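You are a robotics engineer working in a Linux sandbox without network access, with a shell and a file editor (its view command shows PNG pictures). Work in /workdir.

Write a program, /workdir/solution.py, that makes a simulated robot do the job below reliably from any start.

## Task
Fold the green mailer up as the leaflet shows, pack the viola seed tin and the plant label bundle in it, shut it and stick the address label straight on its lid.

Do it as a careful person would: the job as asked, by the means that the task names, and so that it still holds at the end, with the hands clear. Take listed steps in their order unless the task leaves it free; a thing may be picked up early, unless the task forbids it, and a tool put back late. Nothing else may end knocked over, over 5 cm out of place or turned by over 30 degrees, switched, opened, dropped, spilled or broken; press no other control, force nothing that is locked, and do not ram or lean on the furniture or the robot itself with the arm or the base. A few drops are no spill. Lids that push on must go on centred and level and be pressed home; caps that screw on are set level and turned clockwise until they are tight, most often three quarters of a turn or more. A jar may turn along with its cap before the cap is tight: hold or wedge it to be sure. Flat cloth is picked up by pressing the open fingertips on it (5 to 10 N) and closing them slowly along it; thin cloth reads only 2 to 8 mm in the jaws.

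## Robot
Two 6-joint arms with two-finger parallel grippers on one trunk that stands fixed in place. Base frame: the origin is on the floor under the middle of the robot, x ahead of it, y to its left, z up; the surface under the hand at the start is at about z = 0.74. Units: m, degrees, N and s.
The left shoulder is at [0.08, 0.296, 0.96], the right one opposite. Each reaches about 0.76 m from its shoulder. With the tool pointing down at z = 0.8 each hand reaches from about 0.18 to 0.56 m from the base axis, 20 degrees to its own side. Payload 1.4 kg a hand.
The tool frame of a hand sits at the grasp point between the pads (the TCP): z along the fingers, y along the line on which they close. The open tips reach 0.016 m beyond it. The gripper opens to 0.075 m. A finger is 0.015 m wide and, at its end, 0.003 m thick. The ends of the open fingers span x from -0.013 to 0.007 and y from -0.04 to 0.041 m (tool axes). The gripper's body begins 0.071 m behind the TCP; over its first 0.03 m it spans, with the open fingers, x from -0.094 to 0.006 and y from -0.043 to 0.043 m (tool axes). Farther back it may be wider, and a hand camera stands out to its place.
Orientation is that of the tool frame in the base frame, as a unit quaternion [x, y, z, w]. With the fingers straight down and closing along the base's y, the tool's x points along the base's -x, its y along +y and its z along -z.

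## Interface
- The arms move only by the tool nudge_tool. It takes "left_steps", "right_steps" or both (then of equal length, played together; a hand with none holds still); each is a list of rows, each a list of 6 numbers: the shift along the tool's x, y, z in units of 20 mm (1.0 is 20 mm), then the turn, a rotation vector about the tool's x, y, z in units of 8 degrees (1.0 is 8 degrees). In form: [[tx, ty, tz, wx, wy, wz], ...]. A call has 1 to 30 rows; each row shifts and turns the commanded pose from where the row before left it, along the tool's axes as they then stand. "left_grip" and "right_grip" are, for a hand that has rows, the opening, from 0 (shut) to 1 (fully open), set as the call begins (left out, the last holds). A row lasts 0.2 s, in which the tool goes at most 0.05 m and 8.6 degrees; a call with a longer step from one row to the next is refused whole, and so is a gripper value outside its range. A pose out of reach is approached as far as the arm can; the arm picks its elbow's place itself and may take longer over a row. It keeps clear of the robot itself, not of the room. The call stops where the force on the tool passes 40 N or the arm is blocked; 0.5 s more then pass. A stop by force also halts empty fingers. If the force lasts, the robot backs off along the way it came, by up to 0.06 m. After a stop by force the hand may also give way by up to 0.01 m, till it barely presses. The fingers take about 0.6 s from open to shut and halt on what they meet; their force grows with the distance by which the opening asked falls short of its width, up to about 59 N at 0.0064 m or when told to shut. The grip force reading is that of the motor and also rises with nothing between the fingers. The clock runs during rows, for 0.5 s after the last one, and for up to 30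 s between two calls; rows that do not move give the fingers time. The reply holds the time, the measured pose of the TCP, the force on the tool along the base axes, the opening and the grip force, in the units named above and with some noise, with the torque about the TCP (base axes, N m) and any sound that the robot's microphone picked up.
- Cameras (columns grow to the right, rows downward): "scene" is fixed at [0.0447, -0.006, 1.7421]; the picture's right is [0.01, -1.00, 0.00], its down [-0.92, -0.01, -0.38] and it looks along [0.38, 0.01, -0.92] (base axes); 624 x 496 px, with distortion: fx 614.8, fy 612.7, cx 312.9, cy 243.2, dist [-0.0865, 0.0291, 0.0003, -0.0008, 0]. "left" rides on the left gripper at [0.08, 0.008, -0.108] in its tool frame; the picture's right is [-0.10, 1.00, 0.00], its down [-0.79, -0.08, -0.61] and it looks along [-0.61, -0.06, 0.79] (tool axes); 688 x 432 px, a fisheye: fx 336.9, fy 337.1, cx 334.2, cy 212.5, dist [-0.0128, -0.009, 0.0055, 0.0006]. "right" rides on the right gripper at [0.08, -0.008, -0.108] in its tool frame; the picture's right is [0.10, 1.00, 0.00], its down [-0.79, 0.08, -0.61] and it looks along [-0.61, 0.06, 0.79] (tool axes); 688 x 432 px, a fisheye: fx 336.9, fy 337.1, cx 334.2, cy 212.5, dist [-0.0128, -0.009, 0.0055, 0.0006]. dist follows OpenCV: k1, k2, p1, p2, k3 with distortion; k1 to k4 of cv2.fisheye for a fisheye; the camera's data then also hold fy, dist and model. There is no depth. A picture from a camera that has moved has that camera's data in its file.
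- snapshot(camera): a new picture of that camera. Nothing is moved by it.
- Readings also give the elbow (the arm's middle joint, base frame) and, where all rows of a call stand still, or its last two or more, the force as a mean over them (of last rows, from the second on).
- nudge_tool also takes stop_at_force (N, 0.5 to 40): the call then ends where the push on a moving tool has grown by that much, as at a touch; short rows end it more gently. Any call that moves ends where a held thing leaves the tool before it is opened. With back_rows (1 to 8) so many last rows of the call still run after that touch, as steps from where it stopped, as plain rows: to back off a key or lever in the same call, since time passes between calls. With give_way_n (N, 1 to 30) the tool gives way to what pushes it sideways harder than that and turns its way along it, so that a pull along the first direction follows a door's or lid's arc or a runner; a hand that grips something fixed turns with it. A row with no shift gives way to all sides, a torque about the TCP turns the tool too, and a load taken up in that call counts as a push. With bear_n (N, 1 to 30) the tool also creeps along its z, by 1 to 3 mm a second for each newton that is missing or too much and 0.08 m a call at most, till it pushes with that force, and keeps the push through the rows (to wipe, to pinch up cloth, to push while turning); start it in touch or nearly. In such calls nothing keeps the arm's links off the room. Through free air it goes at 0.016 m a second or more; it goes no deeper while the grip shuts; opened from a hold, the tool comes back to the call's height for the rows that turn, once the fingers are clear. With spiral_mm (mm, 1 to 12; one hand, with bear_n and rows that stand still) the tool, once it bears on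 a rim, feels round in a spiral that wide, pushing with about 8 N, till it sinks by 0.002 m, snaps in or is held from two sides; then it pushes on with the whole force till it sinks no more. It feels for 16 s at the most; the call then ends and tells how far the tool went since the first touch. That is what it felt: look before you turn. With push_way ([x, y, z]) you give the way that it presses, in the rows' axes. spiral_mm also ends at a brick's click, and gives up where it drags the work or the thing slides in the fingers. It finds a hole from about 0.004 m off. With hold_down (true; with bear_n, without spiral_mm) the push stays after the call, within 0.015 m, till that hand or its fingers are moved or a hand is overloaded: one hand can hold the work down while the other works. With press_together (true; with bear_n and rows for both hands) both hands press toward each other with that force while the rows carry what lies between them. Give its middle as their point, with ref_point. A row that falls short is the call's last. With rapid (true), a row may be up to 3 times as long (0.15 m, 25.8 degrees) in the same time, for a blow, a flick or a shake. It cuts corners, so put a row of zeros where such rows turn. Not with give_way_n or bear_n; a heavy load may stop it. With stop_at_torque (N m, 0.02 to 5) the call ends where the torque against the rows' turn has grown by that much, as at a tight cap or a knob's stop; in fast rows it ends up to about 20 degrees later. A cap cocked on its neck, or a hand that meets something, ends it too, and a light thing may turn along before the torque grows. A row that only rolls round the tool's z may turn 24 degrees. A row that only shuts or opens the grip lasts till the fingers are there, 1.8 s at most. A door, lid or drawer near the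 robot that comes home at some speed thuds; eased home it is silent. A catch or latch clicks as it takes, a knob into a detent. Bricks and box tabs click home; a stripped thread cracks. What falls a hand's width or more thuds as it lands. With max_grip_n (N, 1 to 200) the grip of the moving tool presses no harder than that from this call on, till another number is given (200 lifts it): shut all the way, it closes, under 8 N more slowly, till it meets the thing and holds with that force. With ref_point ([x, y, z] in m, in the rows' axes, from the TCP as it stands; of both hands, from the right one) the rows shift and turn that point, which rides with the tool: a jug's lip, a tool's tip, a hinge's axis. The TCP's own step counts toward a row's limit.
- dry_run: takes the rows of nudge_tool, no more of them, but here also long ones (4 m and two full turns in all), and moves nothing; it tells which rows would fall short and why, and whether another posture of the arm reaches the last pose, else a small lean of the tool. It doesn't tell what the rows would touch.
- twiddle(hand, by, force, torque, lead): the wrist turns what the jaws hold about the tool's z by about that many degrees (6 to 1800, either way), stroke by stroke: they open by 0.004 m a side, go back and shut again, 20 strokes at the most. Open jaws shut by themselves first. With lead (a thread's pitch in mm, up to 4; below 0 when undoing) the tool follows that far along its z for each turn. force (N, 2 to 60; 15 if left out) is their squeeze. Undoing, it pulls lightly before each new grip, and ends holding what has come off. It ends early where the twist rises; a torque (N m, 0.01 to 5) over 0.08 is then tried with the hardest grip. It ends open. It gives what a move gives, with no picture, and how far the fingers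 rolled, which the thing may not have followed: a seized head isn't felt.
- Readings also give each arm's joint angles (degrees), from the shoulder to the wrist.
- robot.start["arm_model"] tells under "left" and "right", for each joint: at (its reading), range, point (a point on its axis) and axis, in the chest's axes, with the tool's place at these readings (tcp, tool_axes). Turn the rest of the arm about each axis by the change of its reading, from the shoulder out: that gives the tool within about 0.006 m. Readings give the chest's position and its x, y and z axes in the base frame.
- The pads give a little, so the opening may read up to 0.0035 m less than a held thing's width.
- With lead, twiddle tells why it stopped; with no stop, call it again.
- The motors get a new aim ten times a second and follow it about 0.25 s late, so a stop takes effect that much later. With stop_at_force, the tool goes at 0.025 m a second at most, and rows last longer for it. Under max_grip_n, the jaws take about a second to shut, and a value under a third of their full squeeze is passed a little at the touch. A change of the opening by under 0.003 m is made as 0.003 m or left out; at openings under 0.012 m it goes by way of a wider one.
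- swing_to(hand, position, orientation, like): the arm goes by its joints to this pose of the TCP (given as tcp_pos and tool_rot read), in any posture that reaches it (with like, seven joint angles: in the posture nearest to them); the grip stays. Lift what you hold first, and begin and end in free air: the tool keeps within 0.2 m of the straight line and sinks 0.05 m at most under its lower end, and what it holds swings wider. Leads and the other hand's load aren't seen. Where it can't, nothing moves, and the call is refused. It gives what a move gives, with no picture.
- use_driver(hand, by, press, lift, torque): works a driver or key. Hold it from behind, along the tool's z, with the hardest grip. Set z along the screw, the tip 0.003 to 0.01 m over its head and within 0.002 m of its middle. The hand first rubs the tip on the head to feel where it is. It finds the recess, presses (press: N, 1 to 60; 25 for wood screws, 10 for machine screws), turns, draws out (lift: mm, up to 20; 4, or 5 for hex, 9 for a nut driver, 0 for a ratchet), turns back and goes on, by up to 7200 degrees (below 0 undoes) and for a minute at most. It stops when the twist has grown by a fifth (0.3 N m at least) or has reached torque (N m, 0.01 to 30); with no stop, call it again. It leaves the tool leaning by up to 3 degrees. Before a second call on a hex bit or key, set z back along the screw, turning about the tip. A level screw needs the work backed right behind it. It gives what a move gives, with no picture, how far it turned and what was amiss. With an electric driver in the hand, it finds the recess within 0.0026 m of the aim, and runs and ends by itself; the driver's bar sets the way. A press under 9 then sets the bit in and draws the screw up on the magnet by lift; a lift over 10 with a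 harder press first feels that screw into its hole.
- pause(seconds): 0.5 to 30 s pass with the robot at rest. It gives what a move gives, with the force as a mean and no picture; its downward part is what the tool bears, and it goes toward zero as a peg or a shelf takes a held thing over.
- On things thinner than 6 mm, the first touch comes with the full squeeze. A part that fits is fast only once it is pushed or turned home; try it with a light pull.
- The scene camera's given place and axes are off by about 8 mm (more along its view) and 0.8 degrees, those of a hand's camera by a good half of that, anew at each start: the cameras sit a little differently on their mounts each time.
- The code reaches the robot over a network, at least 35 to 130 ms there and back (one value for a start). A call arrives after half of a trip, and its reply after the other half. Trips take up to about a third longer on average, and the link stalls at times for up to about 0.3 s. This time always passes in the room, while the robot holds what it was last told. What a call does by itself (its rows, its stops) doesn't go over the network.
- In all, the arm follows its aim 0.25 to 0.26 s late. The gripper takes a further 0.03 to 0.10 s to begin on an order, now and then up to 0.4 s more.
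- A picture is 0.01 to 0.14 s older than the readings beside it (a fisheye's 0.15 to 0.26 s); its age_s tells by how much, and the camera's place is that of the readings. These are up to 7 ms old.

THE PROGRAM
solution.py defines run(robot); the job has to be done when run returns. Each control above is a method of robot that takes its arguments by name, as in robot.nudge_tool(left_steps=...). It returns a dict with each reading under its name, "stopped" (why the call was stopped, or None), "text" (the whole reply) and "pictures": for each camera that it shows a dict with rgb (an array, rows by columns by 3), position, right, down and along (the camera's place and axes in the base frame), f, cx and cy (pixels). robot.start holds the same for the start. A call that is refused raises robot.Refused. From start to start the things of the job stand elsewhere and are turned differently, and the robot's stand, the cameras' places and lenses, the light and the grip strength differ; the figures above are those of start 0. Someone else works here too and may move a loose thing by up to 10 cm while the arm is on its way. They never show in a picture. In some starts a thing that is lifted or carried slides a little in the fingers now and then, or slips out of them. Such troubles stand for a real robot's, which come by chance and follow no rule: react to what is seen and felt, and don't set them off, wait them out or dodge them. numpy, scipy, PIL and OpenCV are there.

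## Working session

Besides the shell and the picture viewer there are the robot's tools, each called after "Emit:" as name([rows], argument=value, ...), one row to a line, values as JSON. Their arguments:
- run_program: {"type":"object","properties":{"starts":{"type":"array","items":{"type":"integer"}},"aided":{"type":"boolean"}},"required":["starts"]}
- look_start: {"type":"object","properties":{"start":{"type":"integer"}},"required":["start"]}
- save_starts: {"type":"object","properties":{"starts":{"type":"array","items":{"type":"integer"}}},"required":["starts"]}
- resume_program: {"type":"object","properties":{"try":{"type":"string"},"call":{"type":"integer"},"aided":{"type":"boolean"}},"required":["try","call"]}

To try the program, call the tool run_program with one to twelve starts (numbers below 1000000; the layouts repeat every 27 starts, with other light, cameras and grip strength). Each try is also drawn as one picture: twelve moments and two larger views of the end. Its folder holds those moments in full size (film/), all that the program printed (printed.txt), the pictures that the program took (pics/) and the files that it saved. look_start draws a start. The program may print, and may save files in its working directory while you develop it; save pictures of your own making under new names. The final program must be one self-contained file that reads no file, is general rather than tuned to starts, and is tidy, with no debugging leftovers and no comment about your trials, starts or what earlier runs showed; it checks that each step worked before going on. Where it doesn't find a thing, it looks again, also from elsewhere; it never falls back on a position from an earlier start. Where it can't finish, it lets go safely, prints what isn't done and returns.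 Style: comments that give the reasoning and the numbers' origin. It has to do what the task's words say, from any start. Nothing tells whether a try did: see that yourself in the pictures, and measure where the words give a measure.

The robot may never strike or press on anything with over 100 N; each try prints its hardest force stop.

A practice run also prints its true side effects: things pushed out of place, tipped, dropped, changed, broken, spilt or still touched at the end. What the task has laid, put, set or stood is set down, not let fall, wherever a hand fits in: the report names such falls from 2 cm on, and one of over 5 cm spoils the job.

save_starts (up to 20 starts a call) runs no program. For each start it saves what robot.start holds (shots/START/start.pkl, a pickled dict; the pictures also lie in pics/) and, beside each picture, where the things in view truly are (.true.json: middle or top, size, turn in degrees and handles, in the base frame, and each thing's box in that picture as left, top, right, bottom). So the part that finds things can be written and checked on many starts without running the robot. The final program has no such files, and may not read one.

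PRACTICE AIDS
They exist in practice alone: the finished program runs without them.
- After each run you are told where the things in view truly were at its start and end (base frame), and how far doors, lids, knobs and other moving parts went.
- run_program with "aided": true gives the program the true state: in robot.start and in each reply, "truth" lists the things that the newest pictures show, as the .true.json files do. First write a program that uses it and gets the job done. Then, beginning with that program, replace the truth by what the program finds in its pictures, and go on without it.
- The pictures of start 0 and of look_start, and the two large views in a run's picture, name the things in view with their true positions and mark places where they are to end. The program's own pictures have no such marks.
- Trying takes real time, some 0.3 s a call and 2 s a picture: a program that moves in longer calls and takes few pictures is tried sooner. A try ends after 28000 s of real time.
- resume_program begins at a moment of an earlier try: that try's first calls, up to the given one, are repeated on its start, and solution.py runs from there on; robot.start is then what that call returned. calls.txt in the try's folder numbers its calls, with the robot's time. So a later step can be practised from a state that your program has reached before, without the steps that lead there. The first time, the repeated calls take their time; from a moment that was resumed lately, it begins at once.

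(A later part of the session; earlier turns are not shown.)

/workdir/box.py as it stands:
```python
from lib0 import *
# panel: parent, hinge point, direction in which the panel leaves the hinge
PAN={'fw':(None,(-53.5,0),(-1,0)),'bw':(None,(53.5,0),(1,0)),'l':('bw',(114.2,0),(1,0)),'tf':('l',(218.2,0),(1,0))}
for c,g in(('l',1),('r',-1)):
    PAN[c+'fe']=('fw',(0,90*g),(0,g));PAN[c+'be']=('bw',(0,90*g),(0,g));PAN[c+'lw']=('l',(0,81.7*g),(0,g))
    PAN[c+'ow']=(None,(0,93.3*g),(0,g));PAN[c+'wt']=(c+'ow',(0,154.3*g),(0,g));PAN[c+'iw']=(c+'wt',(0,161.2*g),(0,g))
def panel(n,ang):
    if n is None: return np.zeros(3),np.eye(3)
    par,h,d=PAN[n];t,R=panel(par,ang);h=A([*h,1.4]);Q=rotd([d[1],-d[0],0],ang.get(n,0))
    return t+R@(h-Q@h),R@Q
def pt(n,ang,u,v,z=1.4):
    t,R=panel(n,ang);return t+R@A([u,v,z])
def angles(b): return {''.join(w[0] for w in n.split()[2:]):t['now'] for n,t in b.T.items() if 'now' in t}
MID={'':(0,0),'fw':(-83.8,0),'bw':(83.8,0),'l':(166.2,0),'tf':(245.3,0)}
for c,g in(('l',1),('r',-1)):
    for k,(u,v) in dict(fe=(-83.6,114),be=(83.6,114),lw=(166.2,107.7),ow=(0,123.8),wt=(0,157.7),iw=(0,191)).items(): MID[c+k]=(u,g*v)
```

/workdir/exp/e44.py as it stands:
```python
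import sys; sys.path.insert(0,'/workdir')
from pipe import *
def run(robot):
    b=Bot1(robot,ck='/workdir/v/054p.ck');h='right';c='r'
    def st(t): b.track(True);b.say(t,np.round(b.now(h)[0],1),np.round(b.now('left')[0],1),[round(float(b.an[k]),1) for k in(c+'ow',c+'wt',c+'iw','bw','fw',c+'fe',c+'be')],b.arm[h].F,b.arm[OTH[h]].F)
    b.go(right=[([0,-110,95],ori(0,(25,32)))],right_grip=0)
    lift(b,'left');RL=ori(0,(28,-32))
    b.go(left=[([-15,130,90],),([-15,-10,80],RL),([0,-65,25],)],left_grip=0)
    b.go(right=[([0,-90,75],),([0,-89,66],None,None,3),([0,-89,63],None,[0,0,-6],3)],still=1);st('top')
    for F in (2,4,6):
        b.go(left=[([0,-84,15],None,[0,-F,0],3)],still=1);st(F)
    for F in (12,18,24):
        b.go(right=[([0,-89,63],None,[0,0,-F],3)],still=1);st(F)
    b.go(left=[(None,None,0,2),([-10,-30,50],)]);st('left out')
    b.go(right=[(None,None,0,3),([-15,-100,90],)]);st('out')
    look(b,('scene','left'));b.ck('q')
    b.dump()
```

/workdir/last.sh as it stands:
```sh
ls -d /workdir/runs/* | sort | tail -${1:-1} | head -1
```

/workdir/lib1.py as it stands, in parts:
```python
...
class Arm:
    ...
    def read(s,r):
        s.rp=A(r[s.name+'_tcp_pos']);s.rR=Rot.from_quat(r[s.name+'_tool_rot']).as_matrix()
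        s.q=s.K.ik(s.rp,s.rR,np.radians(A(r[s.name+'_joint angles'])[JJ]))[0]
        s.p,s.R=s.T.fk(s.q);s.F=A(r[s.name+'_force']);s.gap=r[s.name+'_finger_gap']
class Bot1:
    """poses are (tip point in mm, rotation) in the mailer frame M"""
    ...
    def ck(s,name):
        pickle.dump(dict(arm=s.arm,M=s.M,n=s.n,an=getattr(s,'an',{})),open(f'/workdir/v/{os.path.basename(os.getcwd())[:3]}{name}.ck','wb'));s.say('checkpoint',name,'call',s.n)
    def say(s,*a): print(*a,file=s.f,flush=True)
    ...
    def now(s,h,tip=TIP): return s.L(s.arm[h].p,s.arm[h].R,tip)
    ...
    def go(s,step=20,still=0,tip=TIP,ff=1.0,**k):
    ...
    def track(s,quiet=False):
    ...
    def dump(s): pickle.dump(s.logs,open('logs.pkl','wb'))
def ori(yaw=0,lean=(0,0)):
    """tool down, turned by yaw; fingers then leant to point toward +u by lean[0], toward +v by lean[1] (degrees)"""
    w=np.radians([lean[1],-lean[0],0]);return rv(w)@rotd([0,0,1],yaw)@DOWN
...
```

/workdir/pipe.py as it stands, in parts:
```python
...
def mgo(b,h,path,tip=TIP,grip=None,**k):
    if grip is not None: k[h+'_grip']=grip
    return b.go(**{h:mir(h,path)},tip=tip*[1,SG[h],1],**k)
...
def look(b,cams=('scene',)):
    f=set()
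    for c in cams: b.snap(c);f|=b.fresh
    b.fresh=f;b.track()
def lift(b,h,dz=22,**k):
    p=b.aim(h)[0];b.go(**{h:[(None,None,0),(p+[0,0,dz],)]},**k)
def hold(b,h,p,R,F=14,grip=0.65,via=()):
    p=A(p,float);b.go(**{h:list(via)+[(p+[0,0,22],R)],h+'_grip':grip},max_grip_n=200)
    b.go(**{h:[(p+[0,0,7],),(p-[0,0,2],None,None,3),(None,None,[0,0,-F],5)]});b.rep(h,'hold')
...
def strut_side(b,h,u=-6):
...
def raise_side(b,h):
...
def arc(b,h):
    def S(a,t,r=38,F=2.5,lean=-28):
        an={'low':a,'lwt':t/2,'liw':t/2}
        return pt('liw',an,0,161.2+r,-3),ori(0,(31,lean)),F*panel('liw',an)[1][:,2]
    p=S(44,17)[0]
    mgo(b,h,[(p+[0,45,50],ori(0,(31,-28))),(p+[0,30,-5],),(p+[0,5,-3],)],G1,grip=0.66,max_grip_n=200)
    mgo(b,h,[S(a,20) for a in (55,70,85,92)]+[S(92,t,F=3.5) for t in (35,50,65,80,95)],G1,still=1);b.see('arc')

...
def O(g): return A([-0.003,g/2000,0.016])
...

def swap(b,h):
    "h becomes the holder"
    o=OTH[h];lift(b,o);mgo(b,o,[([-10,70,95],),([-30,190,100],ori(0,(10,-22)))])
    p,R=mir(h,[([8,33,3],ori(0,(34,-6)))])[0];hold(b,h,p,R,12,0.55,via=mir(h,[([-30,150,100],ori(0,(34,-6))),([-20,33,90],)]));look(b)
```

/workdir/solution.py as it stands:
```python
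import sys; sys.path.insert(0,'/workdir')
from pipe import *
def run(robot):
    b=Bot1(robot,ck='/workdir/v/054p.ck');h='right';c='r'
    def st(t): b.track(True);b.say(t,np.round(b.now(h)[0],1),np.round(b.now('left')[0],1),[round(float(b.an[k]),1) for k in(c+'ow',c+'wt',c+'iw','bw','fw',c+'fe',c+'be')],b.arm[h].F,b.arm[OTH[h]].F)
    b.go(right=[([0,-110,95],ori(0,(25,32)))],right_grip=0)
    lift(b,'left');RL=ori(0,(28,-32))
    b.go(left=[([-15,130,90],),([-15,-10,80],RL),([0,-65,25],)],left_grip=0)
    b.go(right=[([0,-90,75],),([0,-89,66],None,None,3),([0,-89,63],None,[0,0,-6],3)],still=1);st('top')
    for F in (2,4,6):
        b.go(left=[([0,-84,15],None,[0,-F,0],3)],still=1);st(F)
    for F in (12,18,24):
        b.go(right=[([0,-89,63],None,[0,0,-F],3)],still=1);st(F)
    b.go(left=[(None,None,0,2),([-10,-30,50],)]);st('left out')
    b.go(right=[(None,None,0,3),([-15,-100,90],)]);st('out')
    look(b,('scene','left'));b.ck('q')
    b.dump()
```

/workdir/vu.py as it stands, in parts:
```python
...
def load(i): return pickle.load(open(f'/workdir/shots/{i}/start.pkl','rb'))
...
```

```bash
cd /workdir; python - <<'E'
s=open('exp/e44.py').read()
s=s.replace("None,[0,0,-6],3)],still=1);st('top')","None,[0,1,-1],3)],still=1);st('top')").replace("(2,4,6)","(3,7,11)").replace("(12,18,24)","(6,12,20)")
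s=s.replace("    b.go(left=[(None,None,0,2)","    b.go(left=[([0,-84,15],None,[0,-16,-4],3)],still=1);st('16')\n    b.go(left=[(None,None,0,2)")
open('exp/e44.py','w').write(s)
E
cp exp/e44.py solution.py; python - <<'E'
import json
for t in json.load(open('/workdir/shots/18/pics/000_scene.true.json')) if 1 else []:
    if isinstance(t,dict) and 'left' in t['name'] or t['name']=='green mailer': print({k:v for k,v in t.items() if k not in('box',)})
E
```

```text
Traceback (most recent call last):
  File "<stdin>", line 3, in <module>
TypeError: string indices must be integers, not 'str'
```

Emit:
resume_program(try="054_start18", call=164, aided=true)

```text
start 18: the program ran to its end; ended at 442 s after 15 calls; force stops 0; side effects: none; picture: runs/057_start18/film.png
truly, at the start (base frame, m): green mailer middle [0.361, 0.026, 0.741], turned -80.0 degrees; viola seed tin middle [0.336, 0.333, 0.748], turned -84.0 degrees; green mailer inside top [0.365, 0.027, 0.743], turned -80.0 degrees; plant label bundle middle [0.573, 0.271, 0.748], turned 88.0 degrees; address label middle [0.583, -0.3, 0.815], turned -84.0 degrees; green mailer left inner wall middle [0.327, 0.214, 0.741], turned to 0.0 degrees (shut 90.0, open 0.0); green mailer left wall top middle [0.333, 0.182, 0.741], turned to 0.0 degrees (shut 90.0, open 0.0); green mailer left outer wall middle [0.339, 0.148, 0.741], turned to -0.0 degrees (shut 90.0, open 0.0); green mailer left front ear middle [0.259, 0.123, 0.741], turned to -0.0 degrees (shut 90.0, open 0.0); green mailer left back ear middle [0.422, 0.152, 0.741], turned to 0.0 degrees (shut 90.0, open 0.0); green mailer right front ear middle [0.3, -0.1, 0.741], turned to -0.0 degrees (shut 90.0, open 0.0);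 green mailer front wall middle [0.278, 0.011, 0.741], turned to 0.0 degrees (shut 90.0, open 0.0); green mailer right outer wall middle [0.383, -0.096, 0.741], turned to -0.0 degrees (shut 90.0, open 0.0); green mailer right wall top middle [0.389, -0.129, 0.741], turned to 0.0 degrees (shut 90.0, open 0.0); green mailer right inner wall middle [0.395, -0.162, 0.741], turned to 0.0 degrees (shut 90.0, open 0.0); green mailer left lid wing middle [0.506, 0.158, 0.741], turned to 0.0 degrees (shut 90.0, open 0.0)
truly, at the end (base frame, m): green mailer middle [0.4, 0.003, 0.742], turned -86.0 degrees; viola seed tin middle [0.336, 0.333, 0.748], turned -84.0 degrees; plant label bundle middle [0.573, 0.271, 0.748], turned 88.0 degrees; address label middle [0.583, -0.3, 0.815], turned -84.0 degrees; green mailer front wall middle [0.345, 0.0, 0.772], turned to 87.9 degrees (shut 90.0, open 0.0); green mailer right wall top middle [0.406, -0.087, 0.802], turned to 93.0 degrees (shut 90.0, open 0.0); green mailer right front ear middle [0.375, -0.089, 0.771], turned to 89.6 degrees (shut 90.0, open 0.0); green mailer right outer wall middle [0.406, -0.09, 0.772], turned to 89.5 degrees (shut 90.0, open 0.0); green mailer right inner wall middle [0.406, -0.083, 0.772], turned to 86.4 degrees (shut 90.0, open 0.0); green mailer right lid wing middle [0.46, -0.097, 0.855], turned to -0.6 degrees (shut 90.0, open 0.0); green mailer back wall middle [0.454, 0.007, 0.772], turned to 88.0 degrees (shut 90.0, open 0.0); green mailer lid middle [0.453, 0.007, 0.854], turned to 5.0 degrees (shut 90.0, open 0.0); green mailer left front ear middle [0.363, 0.09, 0.771], turned to 91.6 degrees (shut 90.0, open 0.0); green mailer left back ear middle [0.425, 0.094, 0.771], turned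 to 92.4 degrees (shut 90.0, open 0.0); green mailer left outer wall middle [0.391, 0.127, 0.741], turned to -0.0 degrees (shut 90.0, open 0.0); green mailer left lid wing middle [0.446, 0.111, 0.855], turned to -1.5 degrees (shut 90.0, open 0.0)
truly, parts that move: green mailer left inner wall turns from 90 (shut) to 0 (open) degrees: 0 at the start, 0 to 0.1 on the way, 0.1 at the end; green mailer left wall top turns from 90 (shut) to 0 (open) degrees: 0 at the start, 0 to 1.2 on the way, 1.2 at the end; green mailer left outer wall turns from 90 (shut) to 0 (open) degrees: -0 at the start, -0.1 to -0 on the way, -0 at the end; green mailer left front ear turns from 90 (shut) to 0 (open) degrees: -0 at the start, -0 to 91.6 on the way, 91.6 at the end; green mailer left back ear turns from 90 (shut) to 0 (open) degrees: 0 at the start, 0 to 92.5 on the way, 92.4 at the end; green mailer right front ear turns from 90 (shut) to 0 (open) degrees: -0 at the start, -0 to 90.1 on the way, 89.6 at the end; green mailer front wall turns from 90 (shut) to 0 (open) degrees: 0 at the start, 0 to 87.9 on the way, 87.9 at the end; green mailer right outer wall turns from 90 (shut) to 0 (open) degrees: -0 at the start, -0 to 90.4 on the way, 89.5 at the end
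```

```bash
cd /workdir; cat $(sh last.sh)/log.txt
```

```text
top [ -2.6 -89.8  67. ] [ -9.8 -66.1  13.7] [89.8, 69.7, 108.5, 85.7, 86.5, 89.5, 89.5] [-0.5 -1.3  3.5] [0.3 1.1 0.3]
3 [ -2.7 -89.3  67. ] [ -8.2 -86.4  12.6] [90.0, 69.3, 108.9, 85.7, 86.5, 89.6, 89.5] [-1.2 -1.3  4.7] [-0.6  2.9  0.9]
7 [ -2.4 -89.   66.9] [ -8.4 -88.4  13.3] [90.4, 68.7, 109.5, 85.7, 86.5, 90.1, 89.5] [-1.2 -3.4  7.2] [-1.3  8.   1.5]
  ! 171 heard: click, click
11 [ -2.4 -87.3  66. ] [-11.1 -90.8  16.2] [90.4, 79.7, 100.6, 85.8, 86.5, 90.0, 89.5] [-0.4 -4.1  5.3] [ 0.3  7.6 -0.6]
6 [ -1.7 -88.9  64.2] [-12.3 -91.1  17.3] [90.4, 79.8, 100.5, 87.1, 87.3, 90.0, 89.5] [-4.1 -4.1 12.1] [ 0.2  9.3 -0.2]
12 [ -2.3 -89.6  62.9] [-12.2 -91.1  17.3] [90.4, 80.2, 100.1, 87.3, 87.5, 90.0, 89.5] [-3.4 -4.3 18.2] [-0.5  8.6 -0.3]
20 [ -8.  -91.2  54.7] [-12.7 -91.   17.1] [90.4, 89.4, 91.0, 87.7, 87.7, 90.0, 89.5] [-1.4 -2.7 24.1] [ 0.3  8.  -1.4]
16 [ -7.9 -91.5  54.3] [-13.9 -92.3  16.1] [90.4, 94.0, 86.4, 87.7, 87.8, 89.9, 89.5] [-2.2 -3.8 26.2] [-0.7 16.1  6.8]
left out [ -7.9 -91.1  54.5] [-15.9 -25.2  42.3] [90.4, 94.1, 86.4, 87.8, 87.5, 90.0, 89.5] [-2.2 -3.8 23.5] [ 2.  -1.8 -0.7]
out [-17.1 -98.1  92.8] [-17.1 -25.4  42.1] [89.5, 93.0, 86.4, 88.0, 87.9, 89.6, 89.5] [ 1.3  0.6 -1.5] [ 0.8 -1.4 -0.7]
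   track [399.8   3.3   3.9] res 3.6 bw=88 fw=88 l=5 lbe=92 lfe=92 llw=-2 rbe~90 rfe=90 riw=86 row=90 rwt=93
checkpoint q call 179
```

```bash
cd /workdir
cat > exp/e45.py <<'E'
import sys; sys.path.insert(0,'/workdir')
from pipe import *
def fork(b,h):
    c=h[0]
    def st(t): b.track(True);b.say(t,np.round(b.now(h)[0]),[round(float(b.an[k]),1) for k in(c+'ow',c+'wt',c+'iw','bw','fw',c+'fe',c+'be')],b.arm[h].gap,b.r[h+'_grip_force'],b.arm[h].F,b.arm[OTH[h]].F)
    mgo(b,h,[([0,94,48],ori(0,(31,-20)),[0,-1,-3],3)],O(36),grip=36/75,still=1)
    mgo(b,h,[([0,95,24],ori(0,(31,-6)),[0,-1,-2],4),([0,95,17],ori(0,(31,0)),0,2)],O(36),still=1);st('36 down')
    mgo(b,h,[([0,90,17],None,0,3)],grip=0,max_grip_n=14,still=5);st('14')
    for F in (8,14,20):
        mgo(b,h,[([0,90,16],None,[0,0,-F],2)],still=1);st(F)
    mgo(b,h,[(None,None,0,2)],still=1);st(0)
    mgo(b,h,[(None,)],grip=0.3,still=3);st('open')
    mgo(b,h,[([-15,90,90],)]);st('out')
def run(robot):
    b=Bot1(robot,ck='/workdir/v/052n.ck');h='right'
    lift(b,'left');b.go(left=[([-25,40,90],),([-25,130,90],)]);hold(b,'left',[0,130,3],ori(0,(32,-12)),12,0.55)
    fork(b,h);b.ck('p');look(b)
    b.dump()
E
cp exp/e45.py solution.py
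```

```text
(no output)
```

Emit:
resume_program(try="052_start18", call=148, aided=true)

```text
start 18: the program ran to its end; ended at 416 s after 15 calls; force stops 0; side effects: sp box right side is still touched; sp box right inner is still touched; sp box left side is still touched; sp box left front ear is still touched; picture: runs/058_start18/film.png
truly, at the start (base frame, m): green mailer middle [0.361, 0.026, 0.741], turned -80.0 degrees; viola seed tin middle [0.336, 0.333, 0.748], turned -84.0 degrees; green mailer inside top [0.365, 0.027, 0.743], turned -80.0 degrees; plant label bundle middle [0.573, 0.271, 0.748], turned 88.0 degrees; address label middle [0.583, -0.3, 0.815], turned -84.0 degrees; green mailer left inner wall middle [0.327, 0.214, 0.741], turned to 0.0 degrees (shut 90.0, open 0.0); green mailer left wall top middle [0.333, 0.182, 0.741], turned to 0.0 degrees (shut 90.0, open 0.0); green mailer left outer wall middle [0.339, 0.148, 0.741], turned to -0.0 degrees (shut 90.0, open 0.0); green mailer left front ear middle [0.259, 0.123, 0.741], turned to -0.0 degrees (shut 90.0, open 0.0); green mailer left back ear middle [0.422, 0.152, 0.741], turned to 0.0 degrees (shut 90.0, open 0.0); green mailer right front ear middle [0.3, -0.1, 0.741], turned to -0.0 degrees (shut 90.0, open 0.0); green mailer front wall middle [0.278, 0.011, 0.741], turned to 0.0 degrees (shut 90.0, open 0.0); green mailer right outer wall middle [0.383, -0.096, 0.741], turned to -0.0 degrees (shut 90.0, open 0.0); green mailer right wall top middle [0.389, -0.129, 0.741], turned to 0.0 degrees (shut 90.0, open 0.0); green mailer right inner wall middle [0.395, -0.162, 0.741], turned to 0.0 degrees (shut 90.0, open 0.0); green mailer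 left lid wing middle [0.506, 0.158, 0.741], turned to 0.0 degrees (shut 90.0, open 0.0)
truly, at the end (base frame, m): green mailer middle [0.387, 0.002, 0.778], turned -95.0 degrees; viola seed tin middle [0.336, 0.333, 0.748], turned -84.0 degrees; green mailer inside top [0.391, 0.002, 0.78], turned -95.0 degrees; plant label bundle middle [0.573, 0.271, 0.748], turned 88.0 degrees; address label middle [0.583, -0.3, 0.815], turned -84.0 degrees; green mailer right outer wall middle [0.379, -0.08, 0.833], turned to 88.9 degrees (shut 90.0, open 0.0); green mailer right inner wall middle [0.38, -0.066, 0.831], turned to 82.0 degrees (shut 90.0, open 0.0); green mailer right front ear middle [0.348, -0.074, 0.831], turned to 89.4 degrees (shut 90.0, open 0.0); green mailer left outer wall middle [0.398, 0.121, 0.747], turned to 4.2 degrees (shut 90.0, open 0.0); green mailer right wall top middle [0.38, -0.069, 0.862], turned to 84.1 degrees (shut 90.0, open 0.0); green mailer left wall top middle [0.401, 0.154, 0.741], turned to 11.3 degrees (shut 90.0, open 0.0); green mailer left front ear middle [0.359, 0.086, 0.787], turned to 126.4 degrees (shut 90.0, open 0.0); green mailer left back ear middle [0.427, 0.092, 0.784], turned to 92.5 degrees (shut 90.0, open 0.0); green mailer left inner wall middle [0.404, 0.187, 0.742], turned to 1.9 degrees (shut 90.0, open 0.0); green mailer front wall middle [0.333, 0.015, 0.807], turned to 87.5 degrees (shut 90.0, open 0.0); green mailer right lid wing middle [0.437, -0.074, 0.915], turned to -0.6 degrees (shut 90.0, open 0.0)
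truly, parts that move: green mailer left inner wall turns from 90 (shut) to 0 (open) degrees: 0 at the start, 0 to 2.2 on the way, 1.9 at the end; green mailer left wall top turns from 90 (shut) to 0 (open) degrees: 0 at the start, -0.1 to 11.3 on the way, 11.3 at the end; green mailer left outer wall turns from 90 (shut) to 0 (open) degrees: -0 at the start, -0.2 to 6.3 on the way, 4.2 at the end; green mailer left front ear turns from 90 (shut) to 0 (open) degrees: -0 at the start, -0 to 126.4 on the way, 126.4 at the end; green mailer left back ear turns from 90 (shut) to 0 (open) degrees: 0 at the start, 0 to 92.5 on the way, 92.5 at the end; green mailer right front ear turns from 90 (shut) to 0 (open) degrees: -0 at the start, -0 to 99.4 on the way, 89.4 at the end; green mailer front wall turns from 90 (shut) to 0 (open) degrees: 0 at the start, 0 to 87.6 on the way, 87.5 at the end; green mailer right outer wall turns from 90 (shut) to 0 (open) degrees: -0 at the start, -0 to 90.3 on the way, 88.9 at the end
```

```bash
cd /workdir; cat $(sh last.sh)/log.txt
```

```text
152 hold L p [ -3.6 130.6   1.7] err [-3.6  0.6  0.7] rot [ 0.3  0.1 -0.7] F [-8.5  1.3 29.7] gap 0.0411
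36 down [  3. -76.  20.] [90.3, 98.8, 49.8, 85.9, 87.6, 90.7, 89.9] 0.036 1.2 [-1.2 -0.9  0.7] [-7.   1.9 27.3]
14 [  4. -84.  20.] [89.2, 97.5, 63.2, 86.0, 87.6, 90.3, 89.4] 0.0245 10.3 [0.8 1.1 0.8] [-7.7  2.7 28.8]
8 [  3. -85.  17.] [89.1, 97.5, 63.3, 86.0, 87.6, 90.0, 89.4] 0.0241 9.0 [-2.1 -1.  16.3] [-6.4  1.6 26.1]
14 [  2. -84.  16.] [89.1, 97.5, 63.4, 86.0, 87.6, 89.5, 89.4] 0.0245 9.0 [-1.4 -0.2 17.6] [-6.3  0.8 27.2]
20 [ -2. -87.  10.] [89.0, 97.4, 63.6, 86.0, 87.6, 89.4, 89.4] 0.0248 11.4 [-2.4 -1.1 24.3] [-6.6  1.9 27.5]
0 [  4. -84.  17.] [89.0, 96.9, 64.3, 86.0, 87.6, 89.4, 89.4] 0.0245 11.2 [-0.7 -1.4  3.3] [-8.1  2.5 30.2]
open [  4. -84.  17.] [89.0, 96.5, 64.7, 86.0, 87.6, 89.4, 89.4] 0.0245 10.3 [ 0.1 -0.7  0.9] [-7.6  2.8 29.9]
  ! 161 stopped in row 4 (right hand): the held thing left the tool; the commanded pose is now the measured one
out [  4. -86.  80.] [88.9, 84.1, 82.0, 79.6, 87.5, 89.4, 89.3] 0.0214 11.6 [ 2.6  4.4 -7.7] [-6.1  2.2 27.3]
checkpoint p call 162
   track [385.4   8.   -5.6] res 61.1 bw~68 fw=88 l~14 lbe=92 lfe=126 liw=2 llw~-2 low=4 lwt=11 rbe=89 rfe=89 riw=82 row=89 rwt=84
```

```bash
cd /workdir; python - <<'E'
s=open('pipe.py').read()
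s=s[:s.index('def fork')]+s[s.index('def swap'):]+'''
def fork(b,h):
    c=h[0];o=OTH[h]
    def st(t): b.track(True);b.say(t,np.round(b.now(h)[0]),[round(float(b.an[k]),1) for k in(c+'ow',c+'wt',c+'iw','bw','fw',c+'fe',c+'be')],b.arm[h].gap,b.r[h+'_grip_force'],b.arm[h].F,b.arm[o].F,np.round(b.M[0][:2]*1000))
    I=lambda g:O(-g)
    mgo(b,h,[([0,94,48],ori(0,(31,-20)),[0,-1,-3],3)],O(36),grip=36/75,still=1)
    mgo(b,h,[([0,95,24],ori(0,(31,-6)),[0,-1,-2],4),([0,95,17],ori(0,(31,0)),0,2)],O(36),still=1);st('36 down')
    mgo(b,h,[([0,90,17],None,0,3)],grip=0.15,still=3);st('squeeze')
    mgo(b,h,[([0,85,15],ori(0,(31,3)),[0,2,0],3)],I(30),grip=0.4,still=1);st('open')
    for F in (8,12,16):
        r=mgo(b,h,[([0,85,15],None,[0,F,-F/2],2)],I(30),still=1);st(F)
        if 'click' in r['text']: break
    mgo(b,h,[(None,None,0,2),([0,90,20],ori(0,(31,0)))]);mgo(b,h,[([-10,90,85],)]);st('out')
    mgo(b,h,[([0,89,76],),([0,89,65],None,None,3),([0,89,62],None,[0,0,-18],5)],grip=0,still=1);st('top')
    mgo(b,h,[(None,None,0,2),([-10,90,85],)]);st('out')
'''
open('pipe.py','w').write(s)
E
cat > exp/e46.py <<'E'
import sys; sys.path.insert(0,'/workdir')
from pipe import *
def run(robot):
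    b=Bot1(robot,ck='/workdir/v/052n.ck');h='right'
    lift(b,'left');b.go(left=[([-25,40,90],),([-25,130,90],)]);hold(b,'left',[0,130,3],ori(0,(32,-12)),12,0.55)
    fork(b,h);b.ck('p');look(b)
    b.dump()
E
cp exp/e46.py solution.py
```

```text
(no output)
```

Emit:
resume_program(try="052_start18", call=148, aided=true)

```text
start 18: the program ran to its end; ended at 411 s after 12 calls; force stops 0; side effects: sp box right side is still touched; sp box right inner is still touched; sp box left roll is still touched; picture: runs/059_start18/film.png
truly, at the start (base frame, m): green mailer middle [0.361, 0.026, 0.741], turned -80.0 degrees; viola seed tin middle [0.336, 0.333, 0.748], turned -84.0 degrees; green mailer inside top [0.365, 0.027, 0.743], turned -80.0 degrees; plant label bundle middle [0.573, 0.271, 0.748], turned 88.0 degrees; address label middle [0.583, -0.3, 0.815], turned -84.0 degrees; green mailer left inner wall middle [0.327, 0.214, 0.741], turned to 0.0 degrees (shut 90.0, open 0.0); green mailer left wall top middle [0.333, 0.182, 0.741], turned to 0.0 degrees (shut 90.0, open 0.0); green mailer left outer wall middle [0.339, 0.148, 0.741], turned to -0.0 degrees (shut 90.0, open 0.0); green mailer left front ear middle [0.259, 0.123, 0.741], turned to -0.0 degrees (shut 90.0, open 0.0); green mailer left back ear middle [0.422, 0.152, 0.741], turned to 0.0 degrees (shut 90.0, open 0.0); green mailer right front ear middle [0.3, -0.1, 0.741], turned to -0.0 degrees (shut 90.0, open 0.0); green mailer front wall middle [0.278, 0.011, 0.741], turned to 0.0 degrees (shut 90.0, open 0.0); green mailer right outer wall middle [0.383, -0.096, 0.741], turned to -0.0 degrees (shut 90.0, open 0.0); green mailer right wall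 top middle [0.389, -0.129, 0.741], turned to 0.0 degrees (shut 90.0, open 0.0); green mailer right inner wall middle [0.395, -0.162, 0.741], turned to 0.0 degrees (shut 90.0, open 0.0); green mailer left lid wing middle [0.506, 0.158, 0.741], turned to 0.0 degrees (shut 90.0, open 0.0)
truly, at the end (base frame, m): green mailer middle [0.407, -0.011, 0.742], turned -91.0 degrees; viola seed tin middle [0.336, 0.333, 0.748], turned -84.0 degrees; green mailer inside top [0.411, -0.011, 0.743], turned -91.0 degrees; plant label bundle middle [0.573, 0.271, 0.748], turned 88.0 degrees; address label middle [0.583, -0.3, 0.815], turned -84.0 degrees; green mailer right inner wall middle [0.406, -0.088, 0.777], turned to 83.4 degrees (shut 90.0, open 0.0); green mailer right outer wall middle [0.406, -0.105, 0.772], turned to 88.3 degrees (shut 90.0, open 0.0); green mailer right front ear middle [0.375, -0.101, 0.772], turned to 89.3 degrees (shut 90.0, open 0.0); green mailer left outer wall middle [0.408, 0.113, 0.741], turned to 0.1 degrees (shut 90.0, open 0.0); green mailer right wall top middle [0.406, -0.103, 0.804], turned to 75.6 degrees (shut 90.0, open 0.0); green mailer left wall top middle [0.409, 0.147, 0.742], turned to 1.1 degrees (shut 90.0, open 0.0); green mailer left front ear middle [0.377, 0.078, 0.772], turned to 91.6 degrees (shut 90.0, open 0.0); green mailer left inner wall middle [0.409, 0.18, 0.742], turned to 0.1 degrees (shut 90.0, open 0.0); green mailer left back ear middle [0.44, 0.077, 0.772], turned to 92.5 degrees (shut 90.0, open 0.0); green mailer front wall middle [0.352, -0.011, 0.772], turned to 87.5 degrees (shut 90.0, open 0.0); green mailer back wall middle [0.463, -0.012, 0.772], turned to 85.8 degrees (shut 90.0, open 0.0)
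truly, parts that move: green mailer left inner wall turns from 90 (shut) to 0 (open) degrees: 0 at the start, 0 to 0.1 on the way, 0.1 at the end; green mailer left wall top turns from 90 (shut) to 0 (open) degrees: 0 at the start, -0.1 to 1.6 on the way, 1.1 at the end; green mailer left outer wall turns from 90 (shut) to 0 (open) degrees: -0 at the start, -0.2 to 0.5 on the way, 0.1 at the end; green mailer left front ear turns from 90 (shut) to 0 (open) degrees: -0 at the start, -0 to 91.6 on the way, 91.6 at the end; green mailer left back ear turns from 90 (shut) to 0 (open) degrees: 0 at the start, 0 to 92.5 on the way, 92.5 at the end; green mailer right front ear turns from 90 (shut) to 0 (open) degrees: -0 at the start, -0 to 99.4 on the way, 89.3 at the end; green mailer front wall turns from 90 (shut) to 0 (open) degrees: 0 at the start, 0 to 87.7 on the way, 87.5 at the end; green mailer right outer wall turns from 90 (shut) to 0 (open) degrees: -0 at the start, -0 to 90.4 on the way, 88.3 at the end
```

```bash
cd /workdir; cat $(sh last.sh)/log.txt
```

```text
152 hold L p [ -3.4 130.7   1.9] err [-3.4  0.7  0.9] rot [ 0.4  0.2 -0.7] F [-7.4  0.9 27.2] gap 0.0411
36 down [  3. -76.  20.] [90.4, 98.5, 50.1, 86.0, 87.7, 92.9, 90.4] 0.036 0.7 [-1.1 -1.4  1.9] [-7.8  1.3 28.7] [398.   6.]
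squeeze [  5. -89.  22.] [90.4, 69.1, 105.9, 86.0, 87.6, 92.0, 91.8] 0.0122 9.8 [-0.4 -0.4  0.8] [-7.6  1.9 26.7] [398.   6.]
open [  5. -95.  19.] [89.0, 77.7, 91.9, 85.9, 87.6, 89.4, 89.4] 0.0303 1.1 [-2.2  1.1  2. ] [-7.5  1.6 27. ] [399.   6.]
8 [  4. -98.  16.] [89.0, 77.7, 92.0, 85.9, 87.6, 89.4, 89.4] 0.0309 3.3 [-2.4  8.1  8.6] [-7.   1.5 26.9] [399.   6.]
12 [   4. -101.   14.] [89.1, 77.6, 92.2, 85.9, 87.6, 89.4, 89.4] 0.0309 4.6 [-1.8 11.4 10.7] [-8.6  1.3 26.6] [399.   6.]
  ! 159 stopped in row 3 (right hand): the arm was blocked (hand on something outside); the commanded pose is now the measured one
    abort bw=87 fw=88 l=5 lbe=92 lfe=92 llw=-2 rbe=89 rfe=89 riw=84 row=88 rwt=75 | d [  8. -17.] -0.7 tilt 0
```

```bash
cd /workdir; python - <<'E'
s=open('pipe.py').read()
a=s.index("    mgo(b,h,[([0,90,17],None,0,3)],grip=0.15");e=s.index("    mgo(b,h,[(None,None,0,2),([0,90,20]")
s=s[:a]+'''    mgo(b,h,[([0,90,15],None,0,3)],grip=0,still=5);st('squeeze');b.ck('o')
    r=mgo(b,h,[(None,)],grip=0,max_grip_n=12,still=3);st('light')
    for F in (10,16,22):
        if 'click' in r['text']: break
        r=mgo(b,h,[([0,90,14],None,[0,0,-F],2)],still=1);st(F)
    ok='click' in r['text']
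    mgo(b,h,[([0,90,15],None,0,3)])
    mgo(b,h,[([0,85,14],ori(0,(31,0)),[0,2,0],3)],I(30),grip=0.4,still=1);st('open')
    for F in (8,11,14):
        if ok: break
        r=mgo(b,h,[([0,85,14],None,[0,F,0],2)],I(30),still=1);st(F);ok='click' in r['text']
'''+s[e:]
open('pipe.py','w').write(s)
E
```

```text
(no output)
```

Emit:
resume_program(try="052_start18", call=148, aided=true)

```text
start 18: the program ran to its end; ended at 419 s after 16 calls; force stops 0; side effects: sp box right side is still touched; sp box right roll is still touched; sp box right inner is still touched; sp box left side is still touched; picture: runs/060_start18/film.png
truly, at the start (base frame, m): green mailer middle [0.361, 0.026, 0.741], turned -80.0 degrees; viola seed tin middle [0.336, 0.333, 0.748], turned -84.0 degrees; green mailer inside top [0.365, 0.027, 0.743], turned -80.0 degrees; plant label bundle middle [0.573, 0.271, 0.748], turned 88.0 degrees; address label middle [0.583, -0.3, 0.815], turned -84.0 degrees; green mailer left inner wall middle [0.327, 0.214, 0.741], turned to 0.0 degrees (shut 90.0, open 0.0); green mailer left wall top middle [0.333, 0.182, 0.741], turned to 0.0 degrees (shut 90.0, open 0.0); green mailer left outer wall middle [0.339, 0.148, 0.741], turned to -0.0 degrees (shut 90.0, open 0.0); green mailer left front ear middle [0.259, 0.123, 0.741], turned to -0.0 degrees (shut 90.0, open 0.0); green mailer left back ear middle [0.422, 0.152, 0.741], turned to 0.0 degrees (shut 90.0, open 0.0); green mailer right front ear middle [0.3, -0.1, 0.741], turned to -0.0 degrees (shut 90.0, open 0.0); green mailer front wall middle [0.278, 0.011, 0.741], turned to 0.0 degrees (shut 90.0, open 0.0); green mailer right outer wall middle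 [0.383, -0.096, 0.741], turned to -0.0 degrees (shut 90.0, open 0.0); green mailer right wall top middle [0.389, -0.129, 0.741], turned to 0.0 degrees (shut 90.0, open 0.0); green mailer right inner wall middle [0.395, -0.162, 0.741], turned to 0.0 degrees (shut 90.0, open 0.0); green mailer left lid wing middle [0.506, 0.158, 0.741], turned to 0.0 degrees (shut 90.0, open 0.0)
truly, at the end (base frame, m): green mailer middle [0.399, 0.007, 0.753], turned -90.0 degrees; viola seed tin middle [0.336, 0.333, 0.748], turned -84.0 degrees; green mailer inside top [0.403, 0.007, 0.754], turned -90.0 degrees; plant label bundle middle [0.573, 0.271, 0.748], turned 88.0 degrees; address label middle [0.583, -0.3, 0.815], turned -84.0 degrees; green mailer right wall top middle [0.399, -0.077, 0.822], turned to 81.5 degrees (shut 90.0, open 0.0); green mailer left outer wall middle [0.4, 0.13, 0.743], turned to 2.6 degrees (shut 90.0, open 0.0); green mailer left wall top middle [0.4, 0.164, 0.741], turned to 3.9 degrees (shut 90.0, open 0.0); green mailer left front ear middle [0.369, 0.099, 0.774], turned to 91.6 degrees (shut 90.0, open 0.0); green mailer right inner wall middle [0.399, -0.076, 0.793], turned to 97.8 degrees (shut 90.0, open 0.0); green mailer right outer wall middle [0.399, -0.083, 0.792], turned to 89.6 degrees (shut 90.0, open 0.0); green mailer right front ear middle [0.368, -0.08, 0.791], turned to 89.5 degrees (shut 90.0, open 0.0); green mailer left inner wall middle [0.4, 0.197, 0.742], turned to 0.0 degrees (shut 90.0, open 0.0); green mailer left back ear middle [0.431, 0.098, 0.774], turned to 92.4 degrees (shut 90.0, open 0.0); green mailer right lid wing middle [0.452, -0.087, 0.875], turned to -0.6 degrees (shut 90.0, open 0.0); green mailer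 front wall middle [0.345, 0.01, 0.783], turned to 88.0 degrees (shut 90.0, open 0.0)
truly, parts that move: green mailer left inner wall turns from 90 (shut) to 0 (open) degrees: 0 at the start, 0 to 0.1 on the way, 0 at the end; green mailer left wall top turns from 90 (shut) to 0 (open) degrees: 0 at the start, -0.1 to 3.9 on the way, 3.9 at the end; green mailer left outer wall turns from 90 (shut) to 0 (open) degrees: -0 at the start, -0.2 to 2.6 on the way, 2.6 at the end; green mailer left front ear turns from 90 (shut) to 0 (open) degrees: -0 at the start, -0 to 91.6 on the way, 91.6 at the end; green mailer left back ear turns from 90 (shut) to 0 (open) degrees: 0 at the start, 0 to 92.4 on the way, 92.4 at the end; green mailer right front ear turns from 90 (shut) to 0 (open) degrees: -0 at the start, -0 to 99.4 on the way, 89.5 at the end; green mailer front wall turns from 90 (shut) to 0 (open) degrees: 0 at the start, 0 to 88 on the way, 88 at the end; green mailer right outer wall turns from 90 (shut) to 0 (open) degrees: -0 at the start, -0 to 90.4 on the way, 89.6 at the end
```

```bash
cd /workdir; cat $(sh last.sh)/log.txt
```

```text
152 hold L p [ -3.6 130.6   1.7] err [-3.6  0.6  0.7] rot [ 0.3  0.1 -0.7] F [-8.5  1.3 29.7] gap 0.0411
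36 down [  3. -76.  20.] [90.3, 98.8, 49.8, 85.9, 87.6, 90.7, 89.9] 0.036 1.2 [-1.2 -0.9  0.7] [-7.   1.9 27.3] [398.   6.]
squeeze [  4. -90.  21.] [90.0, 68.6, 111.4, 85.8, 86.3, 89.5, 89.5] 0.0082 58.3 [3.5 1.3 1.2] [-6.8  1.7 27.2] [400.   7.]
checkpoint o call 155
light [  4. -90.  21.] [90.0, 68.6, 111.4, 85.8, 86.3, 89.5, 89.5] 0.0088 14.9 [0.6 0.8 1.1] [-7.4  1.9 26.9] [400.   7.]
  ! 157 heard: click, click
10 [  3. -91.  16.] [90.3, 79.7, 100.6, 87.3, 87.5, 89.8, 89.8] 0.0092 11.2 [-3.5 -0.8 17. ] [-7.1  1.8 27.7] [401.   7.]
open [   1. -103.   13.] [89.7, 80.7, 99.7, 88.1, 87.8, 89.5, 89.5] 0.0303 1.0 [ 0.5  2.4 -2. ] [-7.3  2.2 29.1] [401.   7.]
out [ -9. -90.  86.] [89.6, 80.7, 98.5, 87.9, 87.9, 89.5, 89.5] 0.0303 0.1 [-0.5  0.3 -1.2] [-7.6  2.4 28. ] [401.   7.]
top [ -6. -92.  55.] [90.4, 80.6, 98.7, 88.1, 88.0, 90.1, 90.0] 0.0068 32.3 [-2.8 -0.7 26.4] [-6.6  1.8 26.9] [401.   7.]
out [ -2. -87.  85.] [89.6, 81.5, 97.8, 84.0, 88.0, 89.5, 89.5] 0.0051 22.9 [ 2.1  0.9 -2.2] [-7.6  2.8 28.8] [399.  10.]
checkpoint p call 163
   track [399.7  10.   -0.1] res 21.4 bw~84 fw~80 l~11 lbe=92 lfe=92 llw~-2 low=2 lwt=4 rbe=90 rfe=90 riw=98 row=90 rwt=82
```

```bash
cd /workdir; python - <<'E'
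s=open('pipe.py').read()
a=s.index("    mgo(b,h,[([0,90,15],None,0,3)],grip=0,still=5)")
s=s[:a]+'''    mgo(b,h,[([0,90,15],None,0,3)],grip=0,still=5);st('squeeze');b.ck('o')
    r=mgo(b,h,[(None,)],grip=0,max_grip_n=12,still=2)
    for F in (10,16,22):
        r=mgo(b,h,[([0,90,14],None,[0,0,-F],2)],still=1);st(F)
    mgo(b,h,[([0,90,17],None,[0,0,-6],3)],grip=0,max_grip_n=30,still=2);st('hold')
'''
open('pipe.py','w').write(s)
E
cat > exp/e47.py <<'E'
import sys; sys.path.insert(0,'/workdir')
from pipe import *
def run(robot):
    b=Bot1(robot,ck='/workdir/v/052n.ck');h='right'
    lift(b,'left');b.go(left=[([-25,40,90],),([-25,130,90],)]);hold(b,'left',[0,130,3],ori(0,(32,-12)),12,0.55)
    fork(b,h);h='left';lift(b,h,60);look(b);b.ck('p')
    if not strut_side(b,h): return
    raise_side(b,h)
    arc(b,h);b.ck('q');fork(b,h)
    for h in OTH:
        mgo(b,h,[(None,None,0,3)],grip=0.4,still=1);mgo(b,h,[([-10,90,90],),([-20,200,130],ori(0,(15,-10)))],max_grip_n=200)
    look(b);b.ck('r')
    b.dump()
E
cp exp/e47.py solution.py
```

```text
(no output)
```

Emit:
resume_program(try="052_start18", call=148, aided=true)

```text
start 18: the program ran to its end; ended at 467 s after 43 calls; force stops 0; side effects: none; picture: runs/061_start18/film.png
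truly, at the start (base frame, m): green mailer middle [0.361, 0.026, 0.741], turned -80.0 degrees; viola seed tin middle [0.336, 0.333, 0.748], turned -84.0 degrees; green mailer inside top [0.365, 0.027, 0.743], turned -80.0 degrees; plant label bundle middle [0.573, 0.271, 0.748], turned 88.0 degrees; address label middle [0.583, -0.3, 0.815], turned -84.0 degrees; green mailer left inner wall middle [0.327, 0.214, 0.741], turned to 0.0 degrees (shut 90.0, open 0.0); green mailer left wall top middle [0.333, 0.182, 0.741], turned to 0.0 degrees (shut 90.0, open 0.0); green mailer left outer wall middle [0.339, 0.148, 0.741], turned to -0.0 degrees (shut 90.0, open 0.0); green mailer left front ear middle [0.259, 0.123, 0.741], turned to -0.0 degrees (shut 90.0, open 0.0); green mailer left back ear middle [0.422, 0.152, 0.741], turned to 0.0 degrees (shut 90.0, open 0.0); green mailer right front ear middle [0.3, -0.1, 0.741], turned to -0.0 degrees (shut 90.0, open 0.0); green mailer front wall middle [0.278, 0.011, 0.741], turned to 0.0 degrees (shut 90.0, open 0.0); green mailer right outer wall middle [0.383, -0.096, 0.741], turned to -0.0 degrees (shut 90.0, open 0.0); green mailer right wall top middle [0.389, -0.129, 0.741], turned to 0.0 degrees (shut 90.0, open 0.0); green mailer right inner wall middle [0.395, -0.162, 0.741], turned to 0.0 degrees (shut 90.0, open 0.0); green mailer left lid wing middle [0.506, 0.158, 0.741], turned to 0.0 degrees (shut 90.0, open 0.0)
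truly, at the end (base frame, m): green mailer middle [0.388, -0.001, 0.741], turned -87.0 degrees; viola seed tin middle [0.336, 0.333, 0.748], turned -84.0 degrees; green mailer inside top [0.392, -0.001, 0.743], turned -87.0 degrees; plant label bundle middle [0.573, 0.271, 0.748], turned 88.0 degrees; address label middle [0.583, -0.3, 0.815], turned -84.0 degrees; green mailer left lid wing middle [0.434, 0.106, 0.855], turned to -1.5 degrees (shut 90.0, open 0.0); green mailer right lid wing middle [0.445, -0.102, 0.855], turned to -0.6 degrees (shut 90.0, open 0.0); green mailer right wall top middle [0.394, -0.091, 0.803], turned to 83.6 degrees (shut 90.0, open 0.0); green mailer left wall top middle [0.383, 0.089, 0.803], turned to 84.4 degrees (shut 90.0, open 0.0); green mailer right outer wall middle [0.394, -0.094, 0.772], turned to 89.6 degrees (shut 90.0, open 0.0); green mailer left outer wall middle [0.383, 0.092, 0.772], turned to 89.6 degrees (shut 90.0, open 0.0); green mailer right inner wall middle [0.393, -0.088, 0.773], turned to 96.1 degrees (shut 90.0, open 0.0); green mailer left inner wall middle [0.383, 0.085, 0.773], turned to 94.9 degrees (shut 90.0, open 0.0); green mailer lid middle [0.439, 0.002, 0.854], turned to 4.8 degrees (shut 90.0, open 0.0); green mailer tuck flap middle [0.434, 0.001, 0.933], turned to 0.0 degrees (shut 90.0, open 0.0); green mailer front wall middle [0.335, -0.004, 0.772], turned to 89.1 degrees (shut 90.0, open 0.0)
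truly, parts that move: green mailer left inner wall turns from 90 (shut) to 0 (open) degrees: 0 at the start, -0.3 to 110.1 on the way, 94.9 at the end; green mailer left wall top turns from 90 (shut) to 0 (open) degrees: 0 at the start, -0.1 to 99.3 on the way, 84.4 at the end; green mailer left outer wall turns from 90 (shut) to 0 (open) degrees: -0 at the start, -0.2 to 90.4 on the way, 89.6 at the end; green mailer left front ear turns from 90 (shut) to 0 (open) degrees: -0 at the start, -0 to 91.7 on the way, 89.5 at the end; green mailer left back ear turns from 90 (shut) to 0 (open) degrees: 0 at the start, 0 to 92.4 on the way, 89.5 at the end; green mailer right front ear turns from 90 (shut) to 0 (open) degrees: -0 at the start, -0 to 99.4 on the way, 89.5 at the end; green mailer front wall turns from 90 (shut) to 0 (open) degrees: 0 at the start, 0 to 89.1 on the way, 89.1 at the end; green mailer right outer wall turns from 90 (shut) to 0 (open) degrees: -0 at the start, -0 to 90.4 on the way, 89.6 at the end
```

```bash
cd /workdir; cat $(sh last.sh)/log.txt
```

```text
152 hold L p [ -3.6 130.6   1.7] err [-3.6  0.6  0.7] rot [ 0.3  0.1 -0.7] F [-8.5  1.3 29.7] gap 0.0411
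36 down [  3. -76.  20.] [90.3, 98.8, 49.8, 85.9, 87.6, 90.7, 89.9] 0.036 1.2 [-1.2 -0.9  0.7] [-7.   1.9 27.3] [398.   6.]
squeeze [  4. -90.  21.] [90.0, 68.6, 111.4, 85.8, 86.3, 89.5, 89.5] 0.0082 58.3 [3.5 1.3 1.2] [-6.8  1.7 27.2] [400.   7.]
checkpoint o call 155
10 [  2. -91.  17.] [90.0, 76.8, 103.5, 85.8, 86.3, 89.6, 89.6] 0.0092 15.7 [-4.9 -1.8 18.1] [-6.6  1.5 26.4] [400.   7.]
  ! 158 heard: click, click
16 [  1. -92.   7.] [90.2, 83.1, 97.3, 87.4, 87.6, 89.7, 89.7] 0.0092 11.9 [-0.8 -0.6 17.4] [-8.2  1.8 27.7] [401.   7.]
22 [ -3. -95.  -1.] [90.0, 84.4, 96.0, 87.8, 87.8, 89.5, 89.5] 0.0092 11.2 [-0.6  0.6 21.9] [-6.9  2.  27.4] [401.   7.]
hold [  2. -91.   7.] [89.6, 84.4, 96.1, 87.8, 87.8, 89.5, 89.5] 0.0088 26.7 [ 1.9  0.9 -1.4] [-8.4  2.9 29.8] [401.   7.]
   track [398.    5.7  -0.1] res 3.3 bw~88 fw~87 l~4 lbe=92 lfe=92 llw=-2 rbe=90 rfe=90 riw=96 row=90 rwt=84
checkpoint p call 162
165 edge L p [-10.7 213.   -3.6] err [-4.7 -6.   0.7] rot [-0.8  0.7 -0.1] F [-2.6  7.2  6.5] gap 0.0748
    strut bw=88 fw=87 l=5 lbe=92 lfe=92 liw=14 llw=-2 low=12 lwt=46 rbe=90 rfe=90 riw=96 row=90 rwt=84 | d [-3. -9.] 0.4 tilt 1
   track [395.   -2.7   0.6] res 3.6 bw=88 fw=88 l~4 lbe~92 lfe~92 llw=-2 lwt=18 rbe=90 rfe=90 riw=96 row=90 rwt=84
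169 under L p [ -2.1 199.3   6. ] err [-2.1 -3.7 -2. ] rot [-0.1  0.6 -0.2] F [0.3 1.  0.4] gap 0.0374
     bw=88 fw=88 l=4 lbe=92 lfe=92 llw=-2 lwt=18 rbe=90 rfe=90 riw=96 row=90 rwt=84 | d [-1.  1.] -0.1 tilt 1
172  L p [ -3.8  99.7 108.2] err [-3.8  7.1  0.2] rot [1.5 1.  0.7] F [-2.2  7.2  0.6] gap 0.0024
     bw=86 fw=83 l=9 lbe=92 lfe=92 llw=-2 low=76 lwt=16 rbe=90 rfe=90 riw=96 row=90 rwt=85 | d [0. 0.] -1.0 tilt 3
   track [392.6   0.3   0.3] res 3.3 bw=88 fw=88 l~3 lbe~92 lfe~92 llw=-2 low~37 lwt=17 rbe=90 rfe=90 riw=96 row=90 rwt=84
    arc bw=88 fw=87 l=5 lbe=92 lfe=92 liw=12 llw=-2 low=87 lwt=95 rbe=90 rfe=90 riw=97 row=90 rwt=84 | d [-1. -1.] 0.3 tilt 1
checkpoint q call 177
  ! 178 stopped in row 4 (left hand): the held thing left the tool; the commanded pose is now the measured one
36 down [ 6. 74. 22.] [90.4, 99.3, 47.3, 88.5, 88.1, 91.3, 91.3] 0.0354 0.5 [-1.8  1.   1.8] [ 1.4  0.7 -0.7] [390.  -2.]
squeeze [ 7. 88. 24.] [89.9, 70.0, 110.1, 88.5, 88.6, 89.5, 89.5] 0.0085 58.1 [ 1.1 -2.5  2.2] [ 0.3 -0.4  2.9] [389.  -4.]
checkpoint o call 181
  ! 183 heard: click, click
10 [ 5. 87. 17.] [90.0, 81.7, 98.7, 89.3, 88.4, 89.5, 89.5] 0.0092 10.8 [-2.3  1.5 15. ] [ 1.3 -1.3 -0.4] [389.  -4.]
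16 [ 3. 88.  5.] [90.0, 84.2, 96.2, 88.4, 88.5, 89.5, 89.5] 0.0095 11.0 [-0.6  0.1 15.7] [ 1.  -0.3  0.7] [389.  -3.]
22 [-1. 90. -2.] [89.6, 84.4, 96.0, 88.4, 88.6, 89.5, 89.5] 0.0092 11.1 [ 2.7 -1.5 15.1] [ 0.9 -0.6  1.6] [389.  -3.]
hold [ 4. 88.  4.] [89.6, 84.4, 96.0, 88.4, 88.6, 89.5, 89.5] 0.0088 26.5 [ 2.3 -1.8  0.3] [-0.5  0.3  4. ] [386.  -0.]
   track [388.2  -1.1   3.4] res 3.6 bw~89 fw~90 l~4 lbe~90 lfe=90 liw=95 llw=-2 low=90 lwt=84 rbe=90 rfe=90 riw=96 row=90 rwt=84
checkpoint r call 191
```

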